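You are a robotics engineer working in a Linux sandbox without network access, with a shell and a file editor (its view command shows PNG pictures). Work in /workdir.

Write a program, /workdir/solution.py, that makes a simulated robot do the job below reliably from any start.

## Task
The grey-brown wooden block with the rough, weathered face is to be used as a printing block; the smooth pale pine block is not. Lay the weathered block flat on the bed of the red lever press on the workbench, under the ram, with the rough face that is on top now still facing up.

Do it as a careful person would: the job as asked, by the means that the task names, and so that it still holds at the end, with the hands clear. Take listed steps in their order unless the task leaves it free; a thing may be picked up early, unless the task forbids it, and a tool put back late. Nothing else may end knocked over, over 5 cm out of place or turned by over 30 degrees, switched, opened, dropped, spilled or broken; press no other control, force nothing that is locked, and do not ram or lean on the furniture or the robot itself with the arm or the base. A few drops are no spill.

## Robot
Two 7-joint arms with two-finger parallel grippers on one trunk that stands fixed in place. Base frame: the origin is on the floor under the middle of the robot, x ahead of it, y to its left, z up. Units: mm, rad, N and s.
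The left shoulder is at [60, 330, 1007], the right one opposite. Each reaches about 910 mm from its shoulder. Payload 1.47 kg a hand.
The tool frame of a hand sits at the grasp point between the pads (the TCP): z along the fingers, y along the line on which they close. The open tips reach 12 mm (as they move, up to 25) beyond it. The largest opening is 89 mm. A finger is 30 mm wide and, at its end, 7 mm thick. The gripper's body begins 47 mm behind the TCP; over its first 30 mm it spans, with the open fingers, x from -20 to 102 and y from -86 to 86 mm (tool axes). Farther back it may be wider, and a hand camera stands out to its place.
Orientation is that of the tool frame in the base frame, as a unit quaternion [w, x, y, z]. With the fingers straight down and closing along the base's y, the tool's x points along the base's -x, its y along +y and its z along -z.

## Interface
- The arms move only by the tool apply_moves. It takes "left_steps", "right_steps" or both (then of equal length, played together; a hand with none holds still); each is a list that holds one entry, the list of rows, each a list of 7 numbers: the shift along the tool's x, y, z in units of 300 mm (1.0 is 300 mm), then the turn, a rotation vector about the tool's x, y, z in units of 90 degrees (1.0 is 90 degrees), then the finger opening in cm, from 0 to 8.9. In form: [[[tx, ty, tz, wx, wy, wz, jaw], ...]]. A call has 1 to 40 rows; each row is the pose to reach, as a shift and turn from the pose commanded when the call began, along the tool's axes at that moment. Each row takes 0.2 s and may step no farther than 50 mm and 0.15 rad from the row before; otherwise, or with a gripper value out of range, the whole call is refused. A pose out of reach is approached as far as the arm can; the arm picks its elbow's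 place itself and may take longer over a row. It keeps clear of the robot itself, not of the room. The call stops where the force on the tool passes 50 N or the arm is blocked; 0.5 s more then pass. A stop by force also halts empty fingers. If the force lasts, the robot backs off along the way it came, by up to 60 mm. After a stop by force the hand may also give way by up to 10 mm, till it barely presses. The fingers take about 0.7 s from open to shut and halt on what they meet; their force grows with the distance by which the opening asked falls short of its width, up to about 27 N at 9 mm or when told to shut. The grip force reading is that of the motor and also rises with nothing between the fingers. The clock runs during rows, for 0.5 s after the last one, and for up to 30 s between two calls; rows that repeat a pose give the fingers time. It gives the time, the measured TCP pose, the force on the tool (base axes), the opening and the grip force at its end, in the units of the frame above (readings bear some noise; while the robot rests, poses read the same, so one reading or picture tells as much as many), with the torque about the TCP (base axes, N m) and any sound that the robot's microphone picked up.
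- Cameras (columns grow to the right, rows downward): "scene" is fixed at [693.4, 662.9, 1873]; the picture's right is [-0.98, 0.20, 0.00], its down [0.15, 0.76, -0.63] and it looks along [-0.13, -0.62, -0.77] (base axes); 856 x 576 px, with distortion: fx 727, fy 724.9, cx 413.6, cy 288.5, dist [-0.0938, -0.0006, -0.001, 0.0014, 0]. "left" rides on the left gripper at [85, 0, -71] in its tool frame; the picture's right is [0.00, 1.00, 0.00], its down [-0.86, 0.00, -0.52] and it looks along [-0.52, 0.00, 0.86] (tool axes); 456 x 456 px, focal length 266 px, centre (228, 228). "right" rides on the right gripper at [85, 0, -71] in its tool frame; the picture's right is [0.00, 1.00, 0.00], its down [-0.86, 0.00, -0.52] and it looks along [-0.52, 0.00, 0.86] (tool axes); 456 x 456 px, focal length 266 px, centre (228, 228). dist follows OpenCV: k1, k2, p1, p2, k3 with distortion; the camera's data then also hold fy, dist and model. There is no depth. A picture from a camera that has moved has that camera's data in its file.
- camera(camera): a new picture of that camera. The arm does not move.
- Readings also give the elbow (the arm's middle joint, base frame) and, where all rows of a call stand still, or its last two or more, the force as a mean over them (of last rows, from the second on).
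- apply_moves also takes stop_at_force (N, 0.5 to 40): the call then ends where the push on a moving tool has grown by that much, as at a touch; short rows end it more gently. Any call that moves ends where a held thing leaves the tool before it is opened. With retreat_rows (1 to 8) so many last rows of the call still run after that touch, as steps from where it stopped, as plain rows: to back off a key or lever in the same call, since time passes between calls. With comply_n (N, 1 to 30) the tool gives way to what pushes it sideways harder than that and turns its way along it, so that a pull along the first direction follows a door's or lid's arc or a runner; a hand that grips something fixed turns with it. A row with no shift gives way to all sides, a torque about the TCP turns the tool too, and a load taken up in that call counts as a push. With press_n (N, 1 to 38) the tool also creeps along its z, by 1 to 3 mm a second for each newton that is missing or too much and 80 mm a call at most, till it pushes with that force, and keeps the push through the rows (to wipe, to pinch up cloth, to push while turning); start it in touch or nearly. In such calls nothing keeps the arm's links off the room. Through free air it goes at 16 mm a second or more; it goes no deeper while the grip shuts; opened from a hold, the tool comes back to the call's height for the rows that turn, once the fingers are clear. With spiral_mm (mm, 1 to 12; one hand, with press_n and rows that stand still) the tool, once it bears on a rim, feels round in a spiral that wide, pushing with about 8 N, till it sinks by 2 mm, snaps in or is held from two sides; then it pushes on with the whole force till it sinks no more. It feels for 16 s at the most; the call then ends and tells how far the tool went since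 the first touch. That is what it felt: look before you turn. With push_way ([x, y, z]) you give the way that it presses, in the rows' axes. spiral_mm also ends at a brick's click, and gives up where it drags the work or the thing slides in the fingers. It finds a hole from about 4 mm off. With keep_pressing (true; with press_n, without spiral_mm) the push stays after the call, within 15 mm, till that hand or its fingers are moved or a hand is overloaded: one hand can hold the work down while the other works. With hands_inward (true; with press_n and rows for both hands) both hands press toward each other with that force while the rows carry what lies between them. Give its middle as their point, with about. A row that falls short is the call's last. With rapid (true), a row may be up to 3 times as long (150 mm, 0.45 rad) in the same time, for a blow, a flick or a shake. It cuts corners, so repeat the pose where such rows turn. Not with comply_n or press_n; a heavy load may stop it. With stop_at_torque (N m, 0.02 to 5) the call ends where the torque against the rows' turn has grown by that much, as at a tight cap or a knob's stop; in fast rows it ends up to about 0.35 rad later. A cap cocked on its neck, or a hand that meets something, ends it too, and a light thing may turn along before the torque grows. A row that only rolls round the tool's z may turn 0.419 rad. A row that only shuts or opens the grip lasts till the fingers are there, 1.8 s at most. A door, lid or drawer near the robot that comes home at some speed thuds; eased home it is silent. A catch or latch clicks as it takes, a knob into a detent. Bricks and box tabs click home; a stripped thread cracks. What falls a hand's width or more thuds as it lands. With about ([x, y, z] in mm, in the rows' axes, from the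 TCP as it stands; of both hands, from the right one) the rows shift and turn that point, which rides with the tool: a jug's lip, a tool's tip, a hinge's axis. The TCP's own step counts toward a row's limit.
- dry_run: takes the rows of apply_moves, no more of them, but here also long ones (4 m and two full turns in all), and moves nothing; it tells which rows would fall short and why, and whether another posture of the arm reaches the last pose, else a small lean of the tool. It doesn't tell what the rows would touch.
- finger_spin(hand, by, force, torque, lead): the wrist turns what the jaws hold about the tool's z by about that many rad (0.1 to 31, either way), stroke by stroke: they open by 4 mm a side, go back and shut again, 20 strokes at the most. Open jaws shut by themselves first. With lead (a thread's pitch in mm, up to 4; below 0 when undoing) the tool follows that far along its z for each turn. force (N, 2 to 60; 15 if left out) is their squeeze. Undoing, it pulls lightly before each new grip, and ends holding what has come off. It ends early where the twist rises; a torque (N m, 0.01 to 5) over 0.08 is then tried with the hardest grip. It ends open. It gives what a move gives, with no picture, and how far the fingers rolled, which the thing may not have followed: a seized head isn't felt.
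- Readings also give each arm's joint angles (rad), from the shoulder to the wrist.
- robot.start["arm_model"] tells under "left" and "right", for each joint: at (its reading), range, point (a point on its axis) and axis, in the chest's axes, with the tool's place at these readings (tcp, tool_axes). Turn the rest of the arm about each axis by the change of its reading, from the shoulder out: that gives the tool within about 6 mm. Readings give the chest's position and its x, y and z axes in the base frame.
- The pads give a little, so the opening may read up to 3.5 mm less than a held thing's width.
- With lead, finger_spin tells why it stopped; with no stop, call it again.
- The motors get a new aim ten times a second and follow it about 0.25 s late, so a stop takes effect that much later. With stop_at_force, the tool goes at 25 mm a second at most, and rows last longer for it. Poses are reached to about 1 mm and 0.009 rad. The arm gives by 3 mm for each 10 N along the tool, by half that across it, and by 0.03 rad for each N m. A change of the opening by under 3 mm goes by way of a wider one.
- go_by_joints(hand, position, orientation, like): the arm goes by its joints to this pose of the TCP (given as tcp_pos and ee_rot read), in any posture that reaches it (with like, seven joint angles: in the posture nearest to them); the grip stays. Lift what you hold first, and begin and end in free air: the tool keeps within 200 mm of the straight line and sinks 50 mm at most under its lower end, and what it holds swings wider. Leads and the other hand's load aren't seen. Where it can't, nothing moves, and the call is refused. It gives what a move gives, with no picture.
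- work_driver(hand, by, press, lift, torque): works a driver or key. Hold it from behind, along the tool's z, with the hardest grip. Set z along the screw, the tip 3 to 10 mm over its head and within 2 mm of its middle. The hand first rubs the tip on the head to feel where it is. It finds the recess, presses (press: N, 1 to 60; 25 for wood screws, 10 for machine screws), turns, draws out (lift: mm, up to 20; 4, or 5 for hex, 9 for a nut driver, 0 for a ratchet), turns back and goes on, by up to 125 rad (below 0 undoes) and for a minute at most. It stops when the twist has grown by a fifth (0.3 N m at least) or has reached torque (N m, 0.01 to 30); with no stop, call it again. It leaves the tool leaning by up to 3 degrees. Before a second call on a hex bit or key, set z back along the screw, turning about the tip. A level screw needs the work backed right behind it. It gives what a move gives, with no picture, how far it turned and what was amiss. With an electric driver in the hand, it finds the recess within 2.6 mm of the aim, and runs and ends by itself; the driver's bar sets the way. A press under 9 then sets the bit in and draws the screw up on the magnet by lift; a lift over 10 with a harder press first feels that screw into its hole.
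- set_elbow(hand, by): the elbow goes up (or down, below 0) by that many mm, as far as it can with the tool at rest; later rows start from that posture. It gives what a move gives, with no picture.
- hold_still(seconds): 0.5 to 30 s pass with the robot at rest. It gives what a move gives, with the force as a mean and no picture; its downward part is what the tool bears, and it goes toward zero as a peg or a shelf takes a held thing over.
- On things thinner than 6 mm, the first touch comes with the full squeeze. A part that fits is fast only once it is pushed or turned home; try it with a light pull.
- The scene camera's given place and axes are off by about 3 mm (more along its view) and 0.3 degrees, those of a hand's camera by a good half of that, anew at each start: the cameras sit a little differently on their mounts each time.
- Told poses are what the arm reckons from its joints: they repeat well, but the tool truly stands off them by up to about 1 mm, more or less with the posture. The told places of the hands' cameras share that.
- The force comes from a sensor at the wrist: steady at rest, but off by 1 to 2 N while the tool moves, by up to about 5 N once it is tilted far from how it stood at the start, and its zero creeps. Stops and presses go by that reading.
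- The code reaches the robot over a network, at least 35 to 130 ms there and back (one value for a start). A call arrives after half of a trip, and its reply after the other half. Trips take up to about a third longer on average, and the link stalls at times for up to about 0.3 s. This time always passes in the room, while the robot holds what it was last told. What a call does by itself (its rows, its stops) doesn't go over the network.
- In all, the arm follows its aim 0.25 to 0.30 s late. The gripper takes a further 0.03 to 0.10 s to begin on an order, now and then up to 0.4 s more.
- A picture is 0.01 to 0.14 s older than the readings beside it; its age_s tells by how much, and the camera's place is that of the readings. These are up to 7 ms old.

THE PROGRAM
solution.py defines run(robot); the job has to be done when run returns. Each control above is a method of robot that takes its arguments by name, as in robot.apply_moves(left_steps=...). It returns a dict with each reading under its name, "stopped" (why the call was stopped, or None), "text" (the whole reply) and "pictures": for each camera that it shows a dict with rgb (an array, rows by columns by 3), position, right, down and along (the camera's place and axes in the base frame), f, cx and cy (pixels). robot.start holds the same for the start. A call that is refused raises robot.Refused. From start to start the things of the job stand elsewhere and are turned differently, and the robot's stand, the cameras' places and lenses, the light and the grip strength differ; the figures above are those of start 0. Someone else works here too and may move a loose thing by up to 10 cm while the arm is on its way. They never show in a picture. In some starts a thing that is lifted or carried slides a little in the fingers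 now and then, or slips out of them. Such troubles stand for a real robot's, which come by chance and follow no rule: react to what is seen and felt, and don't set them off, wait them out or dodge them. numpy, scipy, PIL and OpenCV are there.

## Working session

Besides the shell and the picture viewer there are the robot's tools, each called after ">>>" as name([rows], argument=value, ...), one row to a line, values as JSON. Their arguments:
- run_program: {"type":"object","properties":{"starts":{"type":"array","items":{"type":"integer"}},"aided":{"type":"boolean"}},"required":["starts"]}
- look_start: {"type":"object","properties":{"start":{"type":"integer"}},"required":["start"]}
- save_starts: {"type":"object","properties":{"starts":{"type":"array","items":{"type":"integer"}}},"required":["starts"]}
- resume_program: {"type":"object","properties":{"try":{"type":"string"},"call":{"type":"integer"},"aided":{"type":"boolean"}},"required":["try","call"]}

Start 0 reads:
clock: 0.0
left_tcp_pos: [367.2, 136.0, 1096.2]
left_ee_rot: [-0.001, -0.001, 1.0, 0.001]
left_wrist_force: [0.0, 0.0, 0.0]
left_moment: [0.0, 0.0, 0.0]
left_finger_gap: 88.7
left_grasp_force: 0.1
left_joint angles: [0.932, -0.401, -0.29, 2.046, -0.112, 1.485, -2.464]
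left_elbow: [31.1, 394.1, 1296.1]
right_tcp_pos: [359.2, -157.9, 1120.1]
right_ee_rot: [0.0, 0.0, 1.0, 0.0]
right_wrist_force: [0.0, 0.0, 0.0]
right_moment: [0.0, 0.0, 0.0]
right_finger_gap: 88.7
right_grasp_force: 0.0
right_joint angles: [1.082, -0.482, -0.405, 2.014, -0.185, 1.576, -2.424]
right_elbow: [34.9, -422.0, 1288.9]
chest position: [0.0, 0.2, 1007.1]
chest axes: [[1.0, 0.0004, 0.0], [-0.0004, 1.0, 0.0], [0.0, 0.0, 1.0]]
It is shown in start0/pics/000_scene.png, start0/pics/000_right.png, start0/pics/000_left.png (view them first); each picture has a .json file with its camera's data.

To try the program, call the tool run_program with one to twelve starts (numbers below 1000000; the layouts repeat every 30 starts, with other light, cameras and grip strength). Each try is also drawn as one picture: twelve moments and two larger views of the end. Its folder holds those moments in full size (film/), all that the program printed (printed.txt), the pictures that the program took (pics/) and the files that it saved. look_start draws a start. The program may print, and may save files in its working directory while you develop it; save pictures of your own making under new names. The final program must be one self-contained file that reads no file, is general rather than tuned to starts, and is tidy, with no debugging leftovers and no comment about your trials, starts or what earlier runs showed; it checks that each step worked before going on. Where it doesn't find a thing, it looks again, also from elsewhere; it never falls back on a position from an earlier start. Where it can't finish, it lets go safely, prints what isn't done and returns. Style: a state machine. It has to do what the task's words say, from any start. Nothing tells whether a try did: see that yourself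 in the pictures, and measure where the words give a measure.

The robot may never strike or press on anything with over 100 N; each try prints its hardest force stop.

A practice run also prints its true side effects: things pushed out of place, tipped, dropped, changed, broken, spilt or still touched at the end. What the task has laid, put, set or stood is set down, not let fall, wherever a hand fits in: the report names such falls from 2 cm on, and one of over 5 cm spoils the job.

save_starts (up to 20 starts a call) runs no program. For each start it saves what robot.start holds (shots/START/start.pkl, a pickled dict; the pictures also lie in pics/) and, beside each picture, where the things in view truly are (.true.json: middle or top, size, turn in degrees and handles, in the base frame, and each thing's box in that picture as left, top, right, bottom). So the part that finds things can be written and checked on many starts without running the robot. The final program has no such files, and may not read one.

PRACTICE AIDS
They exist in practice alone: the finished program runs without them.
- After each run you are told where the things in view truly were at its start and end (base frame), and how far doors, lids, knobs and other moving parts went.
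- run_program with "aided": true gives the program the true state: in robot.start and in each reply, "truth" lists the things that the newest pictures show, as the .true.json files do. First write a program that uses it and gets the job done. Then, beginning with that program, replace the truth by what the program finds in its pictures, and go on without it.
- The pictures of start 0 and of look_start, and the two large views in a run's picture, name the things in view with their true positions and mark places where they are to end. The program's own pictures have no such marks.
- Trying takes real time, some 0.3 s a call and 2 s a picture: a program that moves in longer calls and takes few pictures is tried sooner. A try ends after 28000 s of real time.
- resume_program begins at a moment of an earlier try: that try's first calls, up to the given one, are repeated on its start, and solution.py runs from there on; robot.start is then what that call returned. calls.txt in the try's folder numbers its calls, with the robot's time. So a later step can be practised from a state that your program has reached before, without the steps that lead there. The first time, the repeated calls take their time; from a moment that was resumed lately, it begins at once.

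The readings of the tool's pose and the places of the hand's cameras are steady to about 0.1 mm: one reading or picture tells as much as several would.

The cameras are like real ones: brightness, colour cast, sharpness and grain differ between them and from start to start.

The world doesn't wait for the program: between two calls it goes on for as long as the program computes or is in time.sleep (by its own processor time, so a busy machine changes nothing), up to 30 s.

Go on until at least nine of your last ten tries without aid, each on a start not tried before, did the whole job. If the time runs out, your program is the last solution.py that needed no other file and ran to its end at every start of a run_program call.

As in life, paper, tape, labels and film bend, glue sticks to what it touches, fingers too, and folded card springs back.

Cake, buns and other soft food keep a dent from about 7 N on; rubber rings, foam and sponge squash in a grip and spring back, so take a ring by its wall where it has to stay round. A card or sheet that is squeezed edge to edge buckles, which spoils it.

```bash
cd /workdir; ls -laR . | head -50; for f in start0/pics/*.json; do echo $f; cat $f; echo; done
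```

```text
.:
total 16
drwxr-xr-x  4 agent agent 4096 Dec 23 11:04 .
drwxr-xr-x 22 root  root  4096 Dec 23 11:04 ..
drwxr-xr-x  2 agent agent 4096 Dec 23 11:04 pics
drwxr-xr-x  3 agent agent 4096 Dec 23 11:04 start0

./pics:
total 8
drwxr-xr-x 2 agent agent 4096 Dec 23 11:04 .
drwxr-xr-x 4 agent agent 4096 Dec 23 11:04 ..

./start0:
total 12
drwxr-xr-x 3 agent agent 4096 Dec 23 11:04 .
drwxr-xr-x 4 agent agent 4096 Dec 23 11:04 ..
drwxr-xr-x 2 agent agent 4096 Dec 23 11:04 pics

./start0/pics:
total 1320
drwxr-xr-x 2 agent agent   4096 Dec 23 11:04 .
drwxr-xr-x 3 agent agent   4096 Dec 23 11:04 ..
-rw-r--r-- 1 agent agent    193 Jan  1  1970 000_left.json
-rw-r--r-- 1 agent agent 289630 Jan  1  1970 000_left.png
-rw-r--r-- 1 agent agent    195 Jan  1  1970 000_right.json
-rw-r--r-- 1 agent agent 314280 Jan  1  1970 000_right.png
-rw-r--r-- 1 agent agent    275 Jan  1  1970 000_scene.json
-rw-r--r-- 1 agent agent 724900 Jan  1  1970 000_scene.png
start0/pics/000_left.json
{"position": [283.6, 136.6, 1166.1], "right": [-0.0014, 1.0, 0.0019], "down": [0.8562, 0.0002, 0.5166], "along": [0.5166, 0.0023, -0.8562], "f": 266.4, "cx": 228.0, "cy": 228.0, "age_s": 0.045}
start0/pics/000_right.json
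{"position": [274.2, -157.8, 1191.0], "right": [0.0011, 1.0, 0.0002], "down": [0.8552, -0.0011, 0.5183], "along": [0.5183, -0.0003, -0.8552], "f": 266.4, "cx": 228.0, "cy": 228.0, "age_s": 0.051}
start0/pics/000_scene.json
{"position": [693.4, 662.9, 1873.0], "right": [-0.9798, 0.1999, 0.0], "down": [0.1548, 0.7587, -0.6328], "along": [-0.1265, -0.6201, -0.7743], "f": 727.0, "cx": 413.6, "cy": 288.5, "fy": 724.9, "dist": [-0.0938, -0.0006, -0.001, 0.0014, 0], "model": "radial", "age_s": 0.115}
```

View /workdir/start0/pics/000_scene.png

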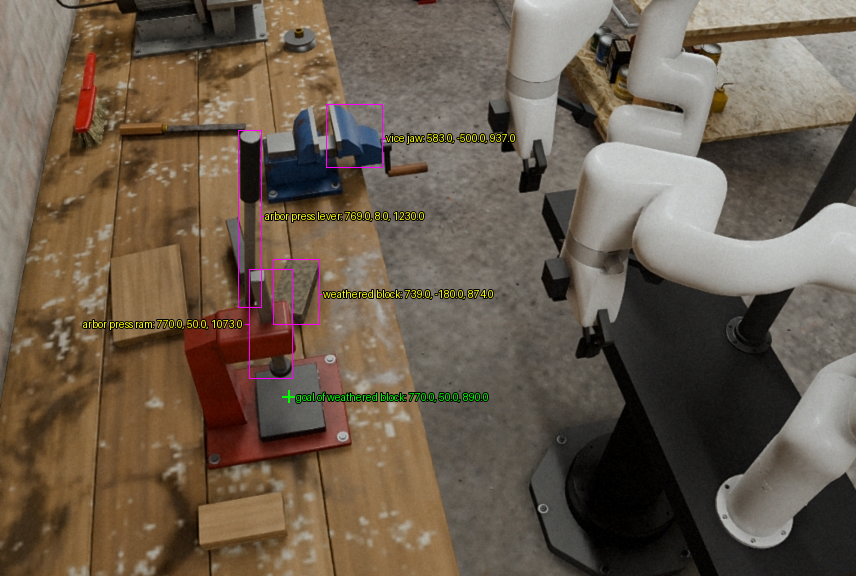

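View /workdir/start0/pics/000_right.png

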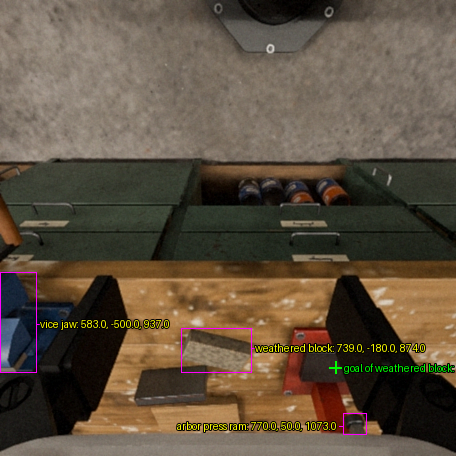

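View /workdir/start0/pics/000_left.png

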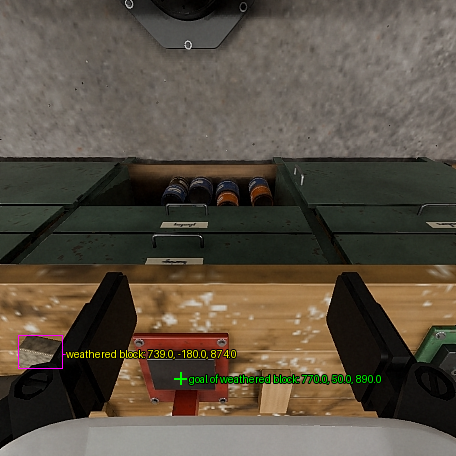

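>>> save_starts(starts=[0,1,2,3,4,5,6,7,8,9,10,11,12,13,14,15,16,17,18,19])

```text
shots/0: start.pkl, pics/000_scene.true.json, pics/000_right.true.json, pics/000_left.true.json
shots/1: start.pkl, pics/000_scene.true.json, pics/000_right.true.json, pics/000_left.true.json
shots/2: start.pkl, pics/000_scene.true.json, pics/000_right.true.json, pics/000_left.true.json
shots/3: start.pkl, pics/000_scene.true.json, pics/000_right.true.json, pics/000_left.true.json
shots/4: start.pkl, pics/000_scene.true.json, pics/000_right.true.json, pics/000_left.true.json
shots/5: start.pkl, pics/000_scene.true.json, pics/000_right.true.json, pics/000_left.true.json
shots/6: start.pkl, pics/000_scene.true.json, pics/000_right.true.json, pics/000_left.true.json
shots/7: start.pkl, pics/000_scene.true.json, pics/000_right.true.json, pics/000_left.true.json
shots/8: start.pkl, pics/000_scene.true.json, pics/000_right.true.json, pics/000_left.true.json
shots/9: start.pkl, pics/000_scene.true.json, pics/000_right.true.json, pics/000_left.true.json
shots/10: start.pkl, pics/000_scene.true.json, pics/000_right.true.json, pics/000_left.true.json
shots/11: start.pkl, pics/000_scene.true.json, pics/000_right.true.json, pics/000_left.true.json
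shots/12: start.pkl, pics/000_scene.true.json, pics/000_right.true.json, pics/000_left.true.json
shots/13: start.pkl, pics/000_scene.true.json, pics/000_right.true.json, pics/000_left.true.json
shots/14: start.pkl, pics/000_scene.true.json, pics/000_right.true.json, pics/000_left.true.json
shots/15: start.pkl, pics/000_scene.true.json, pics/000_right.true.json, pics/000_left.true.json
shots/16: start.pkl, pics/000_scene.true.json, pics/000_right.true.json, pics/000_left.true.json
shots/17: start.pkl, pics/000_scene.true.json, pics/000_right.true.json, pics/000_left.true.json
shots/18: start.pkl, pics/000_scene.true.json, pics/000_right.true.json, pics/000_left.true.json
shots/19: start.pkl, pics/000_scene.true.json, pics/000_right.true.json, pics/000_left.true.json
```

```bash
cd /workdir; ls -R shots/0; for f in shots/0/pics/*.true.json; do echo $f; cat $f; echo; done; nproc; python3 -c "import cv2,scipy,numpy;print(cv2.__version__,scipy.__version__,numpy.__version__)"; pip list 2>/dev/null
```

```text
shots/0:
pics
start.pkl

shots/0/pics:
000_left.json
000_left.png
000_left.true.json
000_right.json
000_right.png
000_right.true.json
000_scene.json
000_scene.png
000_scene.true.json
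shots/0/pics/000_left.true.json
{"time_s": 0.0, "things": [{"name": "weathered block", "centre": [739.0, -180.0, 874.0], "size": [120.0, 58.0, 28.0], "yaw": 70.0, "tilt": 0, "foot_top_z": [860.0, 888.0], "box": [18, 335, 62, 368]}, {"name": "arbor press bed", "top": [770.0, 50.0, 890.0], "size": [116.0, 96.0], "yaw": -90.0}, {"name": "arbor press ram", "centre": [770.0, 50.0, 1073.0], "moves": "slides", "axis": [0.0, 0.0, -1.0], "now": -0.0, "shut_open": [0.0, 65.0]}, {"name": "arbor press lever", "centre": [769.0, 8.0, 1230.0], "handles": [[753.0, 8.0, 1324.0]], "moves": "turns", "axis": [0.0, -1.0, 0.0], "pivot": [796.0, 8.0, 1073.0], "now": -0.0, "shut_open": [0.0, 80.0]}, {"name": "vice jaw", "centre": [583.0, -500.0, 937.0], "moves": "slides", "axis": [1.0, 0.0, 0.0], "now": 0.0, "shut_open": [0.0, 33.0]}]}
shots/0/pics/000_right.true.json
{"time_s": 0.0, "things": [{"name": "weathered block", "centre": [739.0, -180.0, 874.0], "size": [120.0, 58.0, 28.0], "yaw": 70.0, "tilt": 0, "foot_top_z": [860.0, 888.0], "box": [181, 328, 251, 372]}, {"name": "arbor press bed", "top": [770.0, 50.0, 890.0], "size": [116.0, 96.0], "yaw": -90.0}, {"name": "arbor press ram", "centre": [770.0, 50.0, 1073.0], "moves": "slides", "axis": [0.0, 0.0, -1.0], "now": -0.0, "shut_open": [0.0, 65.0], "box": [343, 413, 366, 434]}, {"name": "arbor press lever", "centre": [769.0, 8.0, 1230.0], "handles": [[753.0, 8.0, 1324.0]], "moves": "turns", "axis": [0.0, -1.0, 0.0], "pivot": [796.0, 8.0, 1073.0], "now": -0.0, "shut_open": [0.0, 80.0]}, {"name": "vice jaw", "centre": [583.0, -500.0, 937.0], "moves": "slides", "axis": [1.0, 0.0, 0.0], "now": 0.0, "shut_open": [0.0, 33.0], "box": [0, 272, 36, 372]}]}
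shots/0/pics/000_scene.true.json
{"time_s": 0.0, "things": [{"name": "weathered block", "centre": [739.0, -180.0, 874.0], "size": [120.0, 58.0, 28.0], "yaw": 70.0, "tilt": 0, "foot_top_z": [860.0, 888.0], "box": [273, 259, 319, 324]}, {"name": "arbor press bed", "top": [770.0, 50.0, 890.0], "size": [116.0, 96.0], "yaw": -90.0}, {"name": "arbor press ram", "centre": [770.0, 50.0, 1073.0], "moves": "slides", "axis": [0.0, 0.0, -1.0], "now": -0.0, "shut_open": [0.0, 65.0], "box": [249, 269, 292, 378]}, {"name": "arbor press lever", "centre": [769.0, 8.0, 1230.0], "handles": [[753.0, 8.0, 1324.0]], "moves": "turns", "axis": [0.0, -1.0, 0.0], "pivot": [796.0, 8.0, 1073.0], "now": -0.0, "shut_open": [0.0, 80.0], "box": [238, 130, 261, 307]}, {"name": "vice jaw", "centre": [583.0, -500.0, 937.0], "moves": "slides", "axis": [1.0, 0.0, 0.0], "now": 0.0, "shut_open": [0.0, 33.0], "box": [326, 104, 382, 167]}]}
2
4.12.0 1.16.1 2.3.5
```

```bash
cd /workdir; cat > ov.py <<'E'
import pickle,json,sys,numpy as np,cv2
S=[int(a) for a in sys.argv[1:]]
ims=[]
for s in S:
    d=pickle.load(open(f'shots/{s}/start.pkl','rb'))
    t=json.load(open(f'shots/{s}/pics/000_scene.true.json'))['things']
    T={x['name']:x for x in t}
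    p=d['pictures']['scene']
    b=T.get('weathered block',{});be=T.get('arbor press bed',{})
    print(s,b.get('centre'),b.get('size'),b.get('yaw'),'bed',be.get('top'),be.get('size'),be.get('yaw'),'ram',T['arbor press ram']['centre'],T['arbor press ram']['shut_open'],T['arbor press lever']['handles'],'cam',p['position'],np.round(p['along'],2),p['f'],[n for n in T if 'press' not in n and 'weath' not in n])
    im=p['rgb'][:,:,::-1].copy(); cv2.putText(im,str(s),(10,40),0,1.3,(0,255,0),3); ims.append(im)
for k in range(0,len(ims),4):
    g=ims[k:k+4]
    while len(g)<4:g.append(g[0]*0)
    cv2.imwrite(f'pics/ov{k//4}.png',np.vstack([np.hstack(g[:2]),np.hstack(g[2:])]))
E
python3 ov.py $(seq 0 19); python3 -c "
import pickle
d=pickle.load(open('shots/0/start.pkl','rb'))
for k,v in d.items():
    if k!='pictures': print(k,repr(v))
for k,v in d['pictures'].items(): print(k,{a:b for a,b in v.items() if a!='rgb'})
"
```

```text
0 [739.0, -180.0, 874.0] [120.0, 58.0, 28.0] 70.0 bed [770.0, 50.0, 890.0] [116.0, 96.0] -90.0 ram [770.0, 50.0, 1073.0] [0.0, 65.0] [[753.0, 8.0, 1324.0]] cam [ 693.4  662.9 1873. ] [-0.13 -0.62 -0.77] 727.0 ['vice jaw']
1 [584.0, -96.0, 874.0] [120.0, 58.0, 28.0] 56.0 bed [720.0, 50.0, 890.0] [116.0, 96.0] -90.0 ram [720.0, 50.0, 1073.0] [0.0, 65.0] [[703.0, 8.0, 1324.0]] cam [ 977.  -428.4 1410.6] [-0.59  0.57 -0.57] 727.0 ['pine offcut', 'steel block']
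2 [560.0, 79.0, 874.0] [120.0, 58.0, 28.0] 60.0 bed [720.0, 100.0, 890.0] [116.0, 96.0] -90.0 ram [720.0, 100.0, 1073.0] [0.0, 65.0] [[703.0, 58.0, 1324.0]] cam [ 813.3  481.8 1546.8] [-0.41 -0.55 -0.73] 727.0 ['steel block', 'pine offcut', 'vice jaw', 'vice handle']
stopped None
text 'clock: 0.0\nleft_tcp_pos: [367.2, 136.0, 1096.2]\nleft_ee_rot: [-0.001, -0.001, 1.0, 0.001]\nleft_wrist_force: [0.0, 0.0, 0.0]\nleft_moment: [0.0, 0.0, 0.0]\nleft_finger_gap: 88.7\nleft_grasp_force: 0.1\nleft_joint angles: [0.932, -0.401, -0.29, 2.046, -0.112, 1.485, -2.464]\nleft_elbow: [31.1, 394.1, 1296.1]\nright_tcp_pos: [359.2, -157.9, 1120.1]\nright_ee_rot: [0.0, 0.0, 1.0, 0.0]\nright_wrist_force: [0.0, 0.0, 0.0]\nright_moment: [0.0, 0.0, 0.0]\nright_finger_gap: 88.7\nright_grasp_force: 0.0\nright_joint angles: [1.082, -0.482, -0.405, 2.014, -0.185, 1.576, -2.424]\nright_elbow: [34.9, -422.0, 1288.9]\nchest position: [0.0, 0.2, 1007.1]\nchest axes: [[1.0, 0.0004, 0.0], [-0.0004, 1.0, 0.0], [0.0, 0.0, 1.0]]'
clock 0.0
left_tcp_pos [367.2, 136.0, 1096.2]
left_ee_rot [-0.001, -0.001, 1.0, 0.001]
left_wrist_force [0.0, 0.0, 0.0]
left_moment [0.0, 0.0, 0.0]
left_finger_gap 88.7
left_grasp_force 0.1
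left_joint angles [0.932, -0.401, -0.29, 2.046, -0.112, 1.485, -2.464]
left_elbow [31.1, 394.1, 1296.1]
right_tcp_pos [359.2, -157.9, 1120.1]
right_ee_rot [0.0, 0.0, 1.0, 0.0]
right_wrist_force [0.0, 0.0, 0.0]
right_moment [0.0, 0.0, 0.0]
right_finger_gap 88.7
right_grasp_force 0.0
right_joint angles [1.082, -0.482, -0.405, 2.014, -0.185, 1.576, -2.424]
right_elbow [34.9, -422.0, 1288.9]
chest position [0.0, 0.2, 1007.1]
chest axes [[1.0, 0.0004, 0.0], [-0.0004, 1.0, 0.0], [0.0, 0.0, 1.0]]
arm_model {'left': {'at': [0.9327, -0.40108, -0.28938, 2.04553, -0.11222, 1.48528, -2.46528], 'range': [[-3.05433, 3.05433], [-2.02458, 2.05949], [-3.05433, 3.05433], [-0.05236, 3.15905], [-3.05433, 3.05433], [-1.65806, 3.10669], [-3.05433, 3.05433]], 'point': [[60.0, 330.0, 0.0], [60.0, 330.0, 0.0], [-8.1, 421.9, 269.7], [31.5, 393.6, 289.4], [308.5, 182.9, 336.0], [308.5, 182.9, 336.0], [367.7, 135.6, 238.8]], 'axis': [[0.0, 0.0, -1.0], [0.8033, 0.5956, 0.0], [0.2326, -0.3137, -0.9206], [0.6133, 0.7819, -0.1114], [-0.7777, 0.6225, 0.0879], [0.6249, 0.7807, 0.0], [0.0019, -0.0016, 1.0]], 'slides': [False, False, False, False, False, False, False], 'tcp': [367.4, 135.8, 89.0], 'tool_axes': [[-1.0, -0.0013, 0.0019], [-0.0013, 1.0, 0.0016], [-0.0019, 0.0016, -1.0]]}, 'right': {'at': [1.08141, -0.48258, -0.40527, 2.01411, -0.18431, 1.57586, -2.42356], 'range': [[-3.05433, 3.05433], [-2.02458, 2.05949], [-3.05433, 3.05433], [-0.05236, 3.15905], [-3.05433, 3.05433], [-1.65806, 3.10669], [-3.05433, 3.05433]], 'point': [[60.0, -330.0, 0.0], [60.0, -330.0, 0.0], [-3.9, -450.0, 259.6], [34.5, -422.0, 281.9], [301.6, -207.8, 359.9], [301.6, -207.8, 359.9], [358.9, -157.9, 262.9]], 'axis': [[0.0, 0.0, 1.0], [-0.8826, 0.4701, 0.0], [-0.2181, -0.4095, 0.8858], [-0.6469, 0.7403, 0.183], [0.7536, 0.6573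, 0.0053], [-0.6573, 0.7536, -0.0002], [0.0002, -0.0001, -1.0]], 'slides': [False, False, False, False, False, False, False], 'tcp': [358.9, -157.9, 113.1], 'tool_axes': [[-1.0, 0.0007, -0.0002], [0.0007, 1.0, -0.0001], [0.0002, -0.0001, -1.0]]}}
scene {'position': array([ 693.4,  662.9, 1873. ]), 'right': array([-0.9798,  0.1999,  0.    ]), 'down': array([ 0.1548,  0.7587, -0.6328]), 'along': array([-0.1265, -0.6201, -0.7743]), 'f': 727.0, 'cx': 413.6, 'cy': 288.5, 'fy': 724.9, 'dist': array([-0.0938, -0.0006, -0.001 ,  0.0014,  0.    ]), 'model': 'radial', 'age_s': 0.115}
right {'position': array([ 274.2, -157.8, 1191. ]), 'right': array([1.1e-03, 1.0e+00, 2.0e-04]), 'down': array([ 0.8552, -0.0011,  0.5183]), 'along': array([ 5.183e-01, -3.000e-04, -8.552e-01]), 'f': 266.4, 'cx': 228.0, 'cy': 228.0, 'age_s': 0.051}
left {'position': array([ 283.6,  136.6, 1166.1]), 'right': array([-0.0014,  1.    ,  0.0019]), 'down': array([8.562e-01, 2.000e-04, 5.166e-01]), 'along': array([ 0.5166,  0.0023, -0.8562]), 'f': 266.4, 'cx': 228.0, 'cy': 228.0, 'age_s': 0.045}Traceback (most recent call last):
  File "/workdir/ov.py", line 10, in <module>
    print(s,b.get('centre'),b.get('size'),b.get('yaw'),'bed',be.get('top'),be.get('size'),be.get('yaw'),'ram',T['arbor press ram']['centre'],T['arbor press ram']['shut_open'],T['arbor press lever']['handles'],'cam',p['position'],np.round(p['along'],2),p['f'],[n for n in T if 'press' not in n and 'weath' not in n])
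                                                                                                              ~^^^^^^^^^^^^^^^^^^^
KeyError: 'arbor press ram'
```

```bash
cd /workdir; cat > ov.py <<'E'
import pickle,json,sys,numpy as np,cv2
S=[int(a) for a in sys.argv[1:]]
ims=[]
for s in S:
    d=pickle.load(open(f'shots/{s}/start.pkl','rb'))
    T={};seen={}
    for c in ['scene','left','right']:
        for x in json.load(open(f'shots/{s}/pics/000_{c}.true.json'))['things']:
            T[x['name']]=x
            if 'box' in x: seen.setdefault(x['name'],[]).append(c[0])
    p=d['pictures']['scene']
    b=T.get('weathered block',{});be=T.get('arbor press bed',{})
    print(s,b.get('centre'),b.get('size'),b.get('yaw'),seen.get('weathered block'),'bed',be.get('top'),be.get('size'),be.get('yaw'),'cam',p['position'],np.round(p['along'],2),p['f'],d['chest position'],d['left_tcp_pos'],d['right_tcp_pos'])
    print('     ',[(n,T[n].get('centre'),T[n].get('size'),T[n].get('yaw')) for n in T if 'bed' not in n and 'weath' not in n])
    im=p['rgb'][:,:,::-1].copy(); cv2.putText(im,str(s),(10,40),0,1.3,(0,255,0),3); ims.append(im)
for k in range(0,len(ims),4):
    g=ims[k:k+4]
    while len(g)<4:g.append(g[0]*0)
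    cv2.imwrite(f'pics/ov{k//4}.png',np.vstack([np.hstack(g[:2]),np.hstack(g[2:])]))
E
python3 ov.py $(seq 0 19)
```

```text
0 [739.0, -180.0, 874.0] [120.0, 58.0, 28.0] 70.0 ['s', 'l', 'r'] bed [770.0, 50.0, 890.0] [116.0, 96.0] -90.0 cam [ 693.4  662.9 1873. ] [-0.13 -0.62 -0.77] 727.0 [0.0, 0.2, 1007.1] [367.2, 136.0, 1096.2] [359.2, -157.9, 1120.1]
      [('arbor press ram', [770.0, 50.0, 1073.0], None, None), ('arbor press lever', [769.0, 8.0, 1230.0], None, None), ('vice jaw', [583.0, -500.0, 937.0], None, None)]
1 [584.0, -96.0, 874.0] [120.0, 58.0, 28.0] 56.0 ['s', 'l', 'r'] bed [720.0, 50.0, 890.0] [116.0, 96.0] -90.0 cam [ 977.  -428.4 1410.6] [-0.59  0.57 -0.57] 727.0 [0.1, -0.0, 1007.2] [359.6, 153.9, 1112.3] [369.3, -128.6, 1165.0]
      [('arbor press ram', [720.0, 50.0, 1073.0], None, None), ('arbor press lever', [719.0, 8.0, 1230.0], None, None), ('pine offcut', [682.0, 230.0, 874.0], [120.0, 58.0, 28.0], -180.0), ('steel block', [652.0, -270.0, 890.0], [140.0, 25.0, 60.0], 98.0)]
2 [560.0, 79.0, 874.0] [120.0, 58.0, 28.0] 60.0 ['s', 'l', 'r'] bed [720.0, 100.0, 890.0] [116.0, 96.0] -90.0 cam [ 813.3  481.8 1546.8] [-0.41 -0.55 -0.73] 727.0 [-0.1, 0.1, 1006.8] [391.5, 247.1, 1093.2] [370.5, -125.7, 1088.3]
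      [('steel block', [570.0, -220.0, 890.0], [140.0, 25.0, 60.0], 98.0), ('pine offcut', [600.0, 280.0, 874.0], [120.0, 58.0, 28.0], -180.0), ('arbor press ram', [720.0, 100.0, 1073.0], None, None), ('vice jaw', [533.0, -450.0, 937.0], None, None), ('arbor press lever', [719.0, 58.0, 1230.0], None, None), ('vice handle', [441.0, -450.0, 859.0], None, None)]
3 [760.0, -167.0, 874.0] [120.0, 58.0, 28.0] -141.0 ['s', 'l', 'r'] bed [820.0, 200.0, 890.0] [116.0, 96.0] -90.0 cam [ 425.3 -219.9 1774.1] [ 0.33  0.3  -0.9 ] 663.7 [-0.0, 0.1, 1007.0] [362.6, 147.5, 1128.8] [418.2, -197.8, 1079.2]
      [('vice handle', [541.0, -350.0, 859.0], None, None), ('vice jaw', [633.0, -350.0, 937.0], None, None)]
4 [630.0, 21.0, 874.0] [120.0, 58.0, 28.0] -180.0 ['s', 'l', 'r'] bed [720.0, 150.0, 890.0] [116.0, 96.0] -90.0 cam [ 707.7  647.  1484.1] [-0.25 -0.74 -0.62] 727.0 [0.0, 0.0, 1006.8] [385.1, 256.8, 1151.2] [375.2, -112.0, 1149.3]
      [('steel block', [620.0, -139.0, 890.0], [140.0, 25.0, 60.0], 98.0), ('arbor press ram', [720.0, 150.0, 1073.0], None, None), ('arbor press lever', [719.0, 108.0, 1230.0], None, None), ('vice jaw', [533.0, -400.0, 937.0], None, None), ('pine offcut', [650.0, 361.0, 874.0], [120.0, 58.0, 28.0], -180.0), ('vice handle', [441.0, -400.0, 859.0], None, None)]
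5 [617.0, -265.0, 874.0] [120.0, 58.0, 28.0] -90.0 ['s', 'l', 'r'] bed [720.0, 50.0, 890.0] [116.0, 96.0] -90.0 cam [ 707.4 -834.8 1817.2] [-0.14  0.65 -0.75] 727.0 [-0.1, 0.1, 1006.9] [387.0, 59.0, 1101.5] [393.4, -244.2, 1102.1]
      [('arbor press ram', [720.0, 50.0, 1073.0], None, None), ('vice jaw', [533.0, -500.0, 937.0], None, None), ('vice handle', [441.0, -500.0, 859.0], None, None), ('arbor press lever', [719.0, 8.0, 1230.0], None, None), ('steel block', [688.0, -270.0, 890.0], [140.0, 25.0, 60.0], 98.0), ('pine offcut', [718.0, 230.0, 874.0], [120.0, 58.0, 28.0], -180.0)]
6 [570.0, -161.0, 874.0] [120.0, 58.0, 28.0] 97.0 ['s', 'l', 'r'] bed [720.0, 100.0, 890.0] [116.0, 96.0] -90.0 cam [ 654.6  579.7 1404.4] [-0.17 -0.81 -0.56] 678.8 [-0.0, -0.1, 1007.0] [372.5, 120.6, 1143.8] [368.3, -134.1, 1157.7]
      [('arbor press ram', [720.0, 100.0, 1073.0], None, None), ('arbor press lever', [719.0, 58.0, 1230.0], None, None), ('steel block', [658.0, -220.0, 890.0], [140.0, 25.0, 60.0], 98.0), ('vice jaw', [533.0, -450.0, 937.0], None, None), ('vice handle', [441.0, -450.0, 859.0], None, None), ('pine offcut', [688.0, 280.0, 874.0], [120.0, 58.0, 28.0], 180.0)]
7 [819.0, -173.0, 874.0] [120.0, 58.0, 28.0] -66.0 ['s', 'l', 'r'] bed [770.0, 50.0, 890.0] [116.0, 96.0] -90.0 cam [ 886.9 -661.5 1479.2] [-0.38  0.69 -0.62] 625.1 [0.1, 0.0, 1007.1] [379.6, 97.5, 1167.5] [347.6, -180.1, 1106.6]
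      [('arbor press ram', [770.0, 50.0, 1073.0], None, None), ('arbor press lever', [769.0, 8.0, 1230.0], None, None), ('vice handle', [491.0, -500.0, 859.0], None, None), ('vice jaw', [583.0, -500.0, 937.0], None, None), ('steel block', [712.0, -270.0, 890.0], [140.0, 25.0, 60.0], 98.0)]
8 [750.0, -178.0, 874.0] [120.0, 58.0, 28.0] 139.0 ['s', 'r'] bed [720.0, 100.0, 890.0] [116.0, 96.0] -90.0 cam [ 738.4 -594.2 1570.9] [-0.26  0.63 -0.74] 635.5 [-0.0, -0.2, 1006.9] [376.3, 108.9, 1144.7] [348.6, -178.5, 1153.2]
      [('arbor press ram', [720.0, 100.0, 1073.0], None, None), ('arbor press lever', [719.0, 58.0, 1230.0], None, None), ('steel block', [620.0, -268.0, 890.0], [140.0, 25.0, 60.0], 98.0), ('vice jaw', [533.0, -450.0, 937.0], None, None), ('pine offcut', [650.0, 232.0, 874.0], [120.0, 58.0, 28.0], 180.0), ('vice handle', [441.0, -450.0, 859.0], None, None)]
9 [674.0, -63.0, 874.0] [120.0, 58.0, 28.0] -112.0 ['s', 'l', 'r'] bed [820.0, 100.0, 890.0] [116.0, 96.0] -90.0 cam [ 331.2 -116.  1761.7] [ 0.41  0.16 -0.9 ] 706.5 [0.1, -0.0, 1006.9] [353.7, 167.8, 1097.7] [349.1, -176.7, 1165.5]
      []
10 [755.0, -29.0, 874.0] [120.0, 58.0, 28.0] -19.0 ['s', 'r'] bed [720.0, 150.0, 890.0] [116.0, 96.0] -90.0 cam [ 872.4 -336.2 1611.7] [-0.42  0.46 -0.78] 581.5 [0.2, 0.1, 1007.2] [397.8, 236.6, 1167.5] [369.3, -130.1, 1109.8]
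      [('arbor press ram', [720.0, 150.0, 1073.0], None, None), ('arbor press lever', [719.0, 108.0, 1230.0], None, None), ('vice jaw', [533.0, -400.0, 937.0], None, None), ('vice handle', [441.0, -400.0, 859.0], None, None), ('steel block', [677.0, -170.0, 890.0], [140.0, 25.0, 60.0], 98.0), ('pine offcut', [707.0, 330.0, 874.0], [120.0, 58.0, 28.0], -180.0)]
11 [661.0, -79.0, 874.0] [120.0, 58.0, 28.0] 66.0 ['s', 'l', 'r'] bed [820.0, 100.0, 890.0] [116.0, 96.0] -90.0 cam [ 926.1  634.5 1402.5] [-0.45 -0.73 -0.51] 727.0 [0.0, 0.0, 1007.0] [341.3, 191.3, 1149.1] [375.7, -110.5, 1151.4]
      []
12 [601.0, -27.0, 874.0] [120.0, 58.0, 28.0] 12.0 ['s', 'l', 'r'] bed [720.0, 100.0, 890.0] [116.0, 96.0] -90.0 cam [ 815.8 -331.9 1621.8] [-0.39  0.46 -0.8 ] 727.0 [0.0, -0.1, 1006.9] [359.1, 156.6, 1091.5] [358.8, -156.5, 1131.7]
      [('steel block', [565.0, -220.0, 890.0], [140.0, 25.0, 60.0], 98.0), ('pine offcut', [595.0, 280.0, 874.0], [120.0, 58.0, 28.0], -180.0), ('arbor press ram', [720.0, 100.0, 1073.0], None, None), ('vice jaw', [533.0, -450.0, 937.0], None, None), ('arbor press lever', [719.0, 58.0, 1230.0], None, None), ('vice handle', [441.0, -450.0, 859.0], None, None)]
13 [761.0, -124.0, 874.0] [120.0, 58.0, 28.0] -132.0 ['s', 'l', 'r'] bed [720.0, 100.0, 890.0] [116.0, 96.0] -90.0 cam [ 884.7 -462.7 1589.4] [-0.39  0.52 -0.76] 586.2 [-0.1, 0.1, 1006.9] [360.0, 155.5, 1145.5] [364.1, -144.3, 1105.1]
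      [('steel block', [620.0, -175.0, 890.0], [140.0, 25.0, 60.0], 98.0), ('arbor press ram', [720.0, 100.0, 1073.0], None, None), ('arbor press lever', [719.0, 58.0, 1230.0], None, None), ('vice jaw', [533.0, -450.0, 937.0], None, None), ('vice handle', [441.0, -450.0, 859.0], None, None), ('pine offcut', [650.0, 325.0, 874.0], [120.0, 58.0, 28.0], -180.0)]
14 [691.0, -62.0, 874.0] [120.0, 58.0, 28.0] -22.0 ['s', 'l', 'r'] bed [720.0, 100.0, 890.0] [116.0, 96.0] -90.0 cam [ 312.3 -533.4 1410.7] [ 0.39  0.77 -0.5 ] 727.0 [-0.1, -0.0, 1007.1] [416.0, 203.5, 1077.6] [368.3, -133.0, 1078.8]
      [('arbor press ram', [720.0, 100.0, 1073.0], None, None), ('arbor press lever', [719.0, 58.0, 1230.0], None, None), ('vice jaw', [533.0, -450.0, 937.0], None, None), ('vice handle', [441.0, -450.0, 859.0], None, None), ('pine offcut', [780.0, 280.0, 874.0], [120.0, 58.0, 28.0], -180.0), ('steel block', [750.0, -220.0, 890.0], [140.0, 25.0, 60.0], 98.0)]
15 [623.0, -184.0, 874.0] [120.0, 58.0, 28.0] -140.0 ['s', 'l', 'r'] bed [770.0, 100.0, 890.0] [116.0, 96.0] -90.0 cam [ 729.8 -480.2 1622.1] [-0.26  0.54 -0.8 ] 620.8 [0.1, 0.0, 1007.0] [378.8, 97.1, 1172.9] [339.3, -196.2, 1127.3]
      [('arbor press lever', [769.0, 58.0, 1230.0], None, None), ('vice handle', [491.0, -450.0, 859.0], None, None), ('vice jaw', [583.0, -450.0, 937.0], None, None), ('arbor press ram', [770.0, 100.0, 1073.0], None, None)]
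16 [639.0, -17.0, 874.0] [120.0, 58.0, 28.0] -74.0 ['s', 'l', 'r'] bed [720.0, 150.0, 890.0] [116.0, 96.0] -90.0 cam [ 568.4 -555.8 1491.7] [-0.08  0.78 -0.62] 727.0 [0.2, 0.0, 1007.0] [345.0, 185.3, 1147.0] [362.7, -147.6, 1165.6]
      [('vice jaw', [533.0, -400.0, 937.0], None, None), ('steel block', [620.0, -205.0, 890.0], [140.0, 25.0, 60.0], 98.0), ('arbor press ram', [720.0, 150.0, 1073.0], None, None), ('arbor press lever', [719.0, 108.0, 1230.0], None, None), ('vice handle', [441.0, -400.0, 859.0], None, None), ('pine offcut', [650.0, 295.0, 874.0], [120.0, 58.0, 28.0], -180.0)]
17 [613.0, -88.0, 874.0] [120.0, 58.0, 28.0] -41.0 ['s', 'l', 'r'] bed [720.0, 150.0, 890.0] [116.0, 96.0] -90.0 cam [ 691.8  531.9 1537.9] [-0.23 -0.64 -0.73] 693.5 [-0.1, -0.1, 1007.1] [363.2, 145.9, 1175.6] [368.9, -129.9, 1110.3]
      [('vice jaw', [533.0, -400.0, 937.0], None, None), ('arbor press lever', [719.0, 108.0, 1230.0], None, None), ('arbor press ram', [720.0, 150.0, 1073.0], None, None), ('vice handle', [441.0, -400.0, 859.0], None, None)]
18 [663.0, -40.0, 874.0] [120.0, 58.0, 28.0] 110.0 ['s', 'l', 'r'] bed [770.0, 100.0, 890.0] [116.0, 96.0] -90.0 cam [ 295.4  -45.1 1733.2] [ 0.44  0.08 -0.89] 727.0 [-0.2, -0.0, 1007.0] [406.8, 220.8, 1086.6] [366.2, -140.6, 1161.7]
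      [('arbor press ram', [770.0, 100.0, 1073.0], None, None), ('arbor press lever', [769.0, 58.0, 1230.0], None, None), ('vice jaw', [583.0, -450.0, 937.0], None, None)]
19 [742.0, -273.0, 874.0] [120.0, 58.0, 28.0] 38.0 ['s', 'l', 'r'] bed [770.0, 50.0, 890.0] [116.0, 96.0] -90.0 cam [ 396.3 -376.3 1772.6] [ 0.34  0.36 -0.87] 727.0 [0.1, -0.1, 1007.1] [375.1, 113.2, 1158.9] [321.5, -223.8, 1161.2]
      [('steel block', [622.0, -270.0, 890.0], [140.0, 25.0, 60.0], 98.0), ('arbor press ram', [770.0, 50.0, 1073.0], None, None), ('arbor press lever', [769.0, 8.0, 1230.0], None, None), ('pine offcut', [652.0, 230.0, 874.0], [120.0, 58.0, 28.0], -180.0), ('vice jaw', [583.0, -500.0, 937.0], None, None), ('vice handle', [491.0, -500.0, 859.0], None, None)]
```

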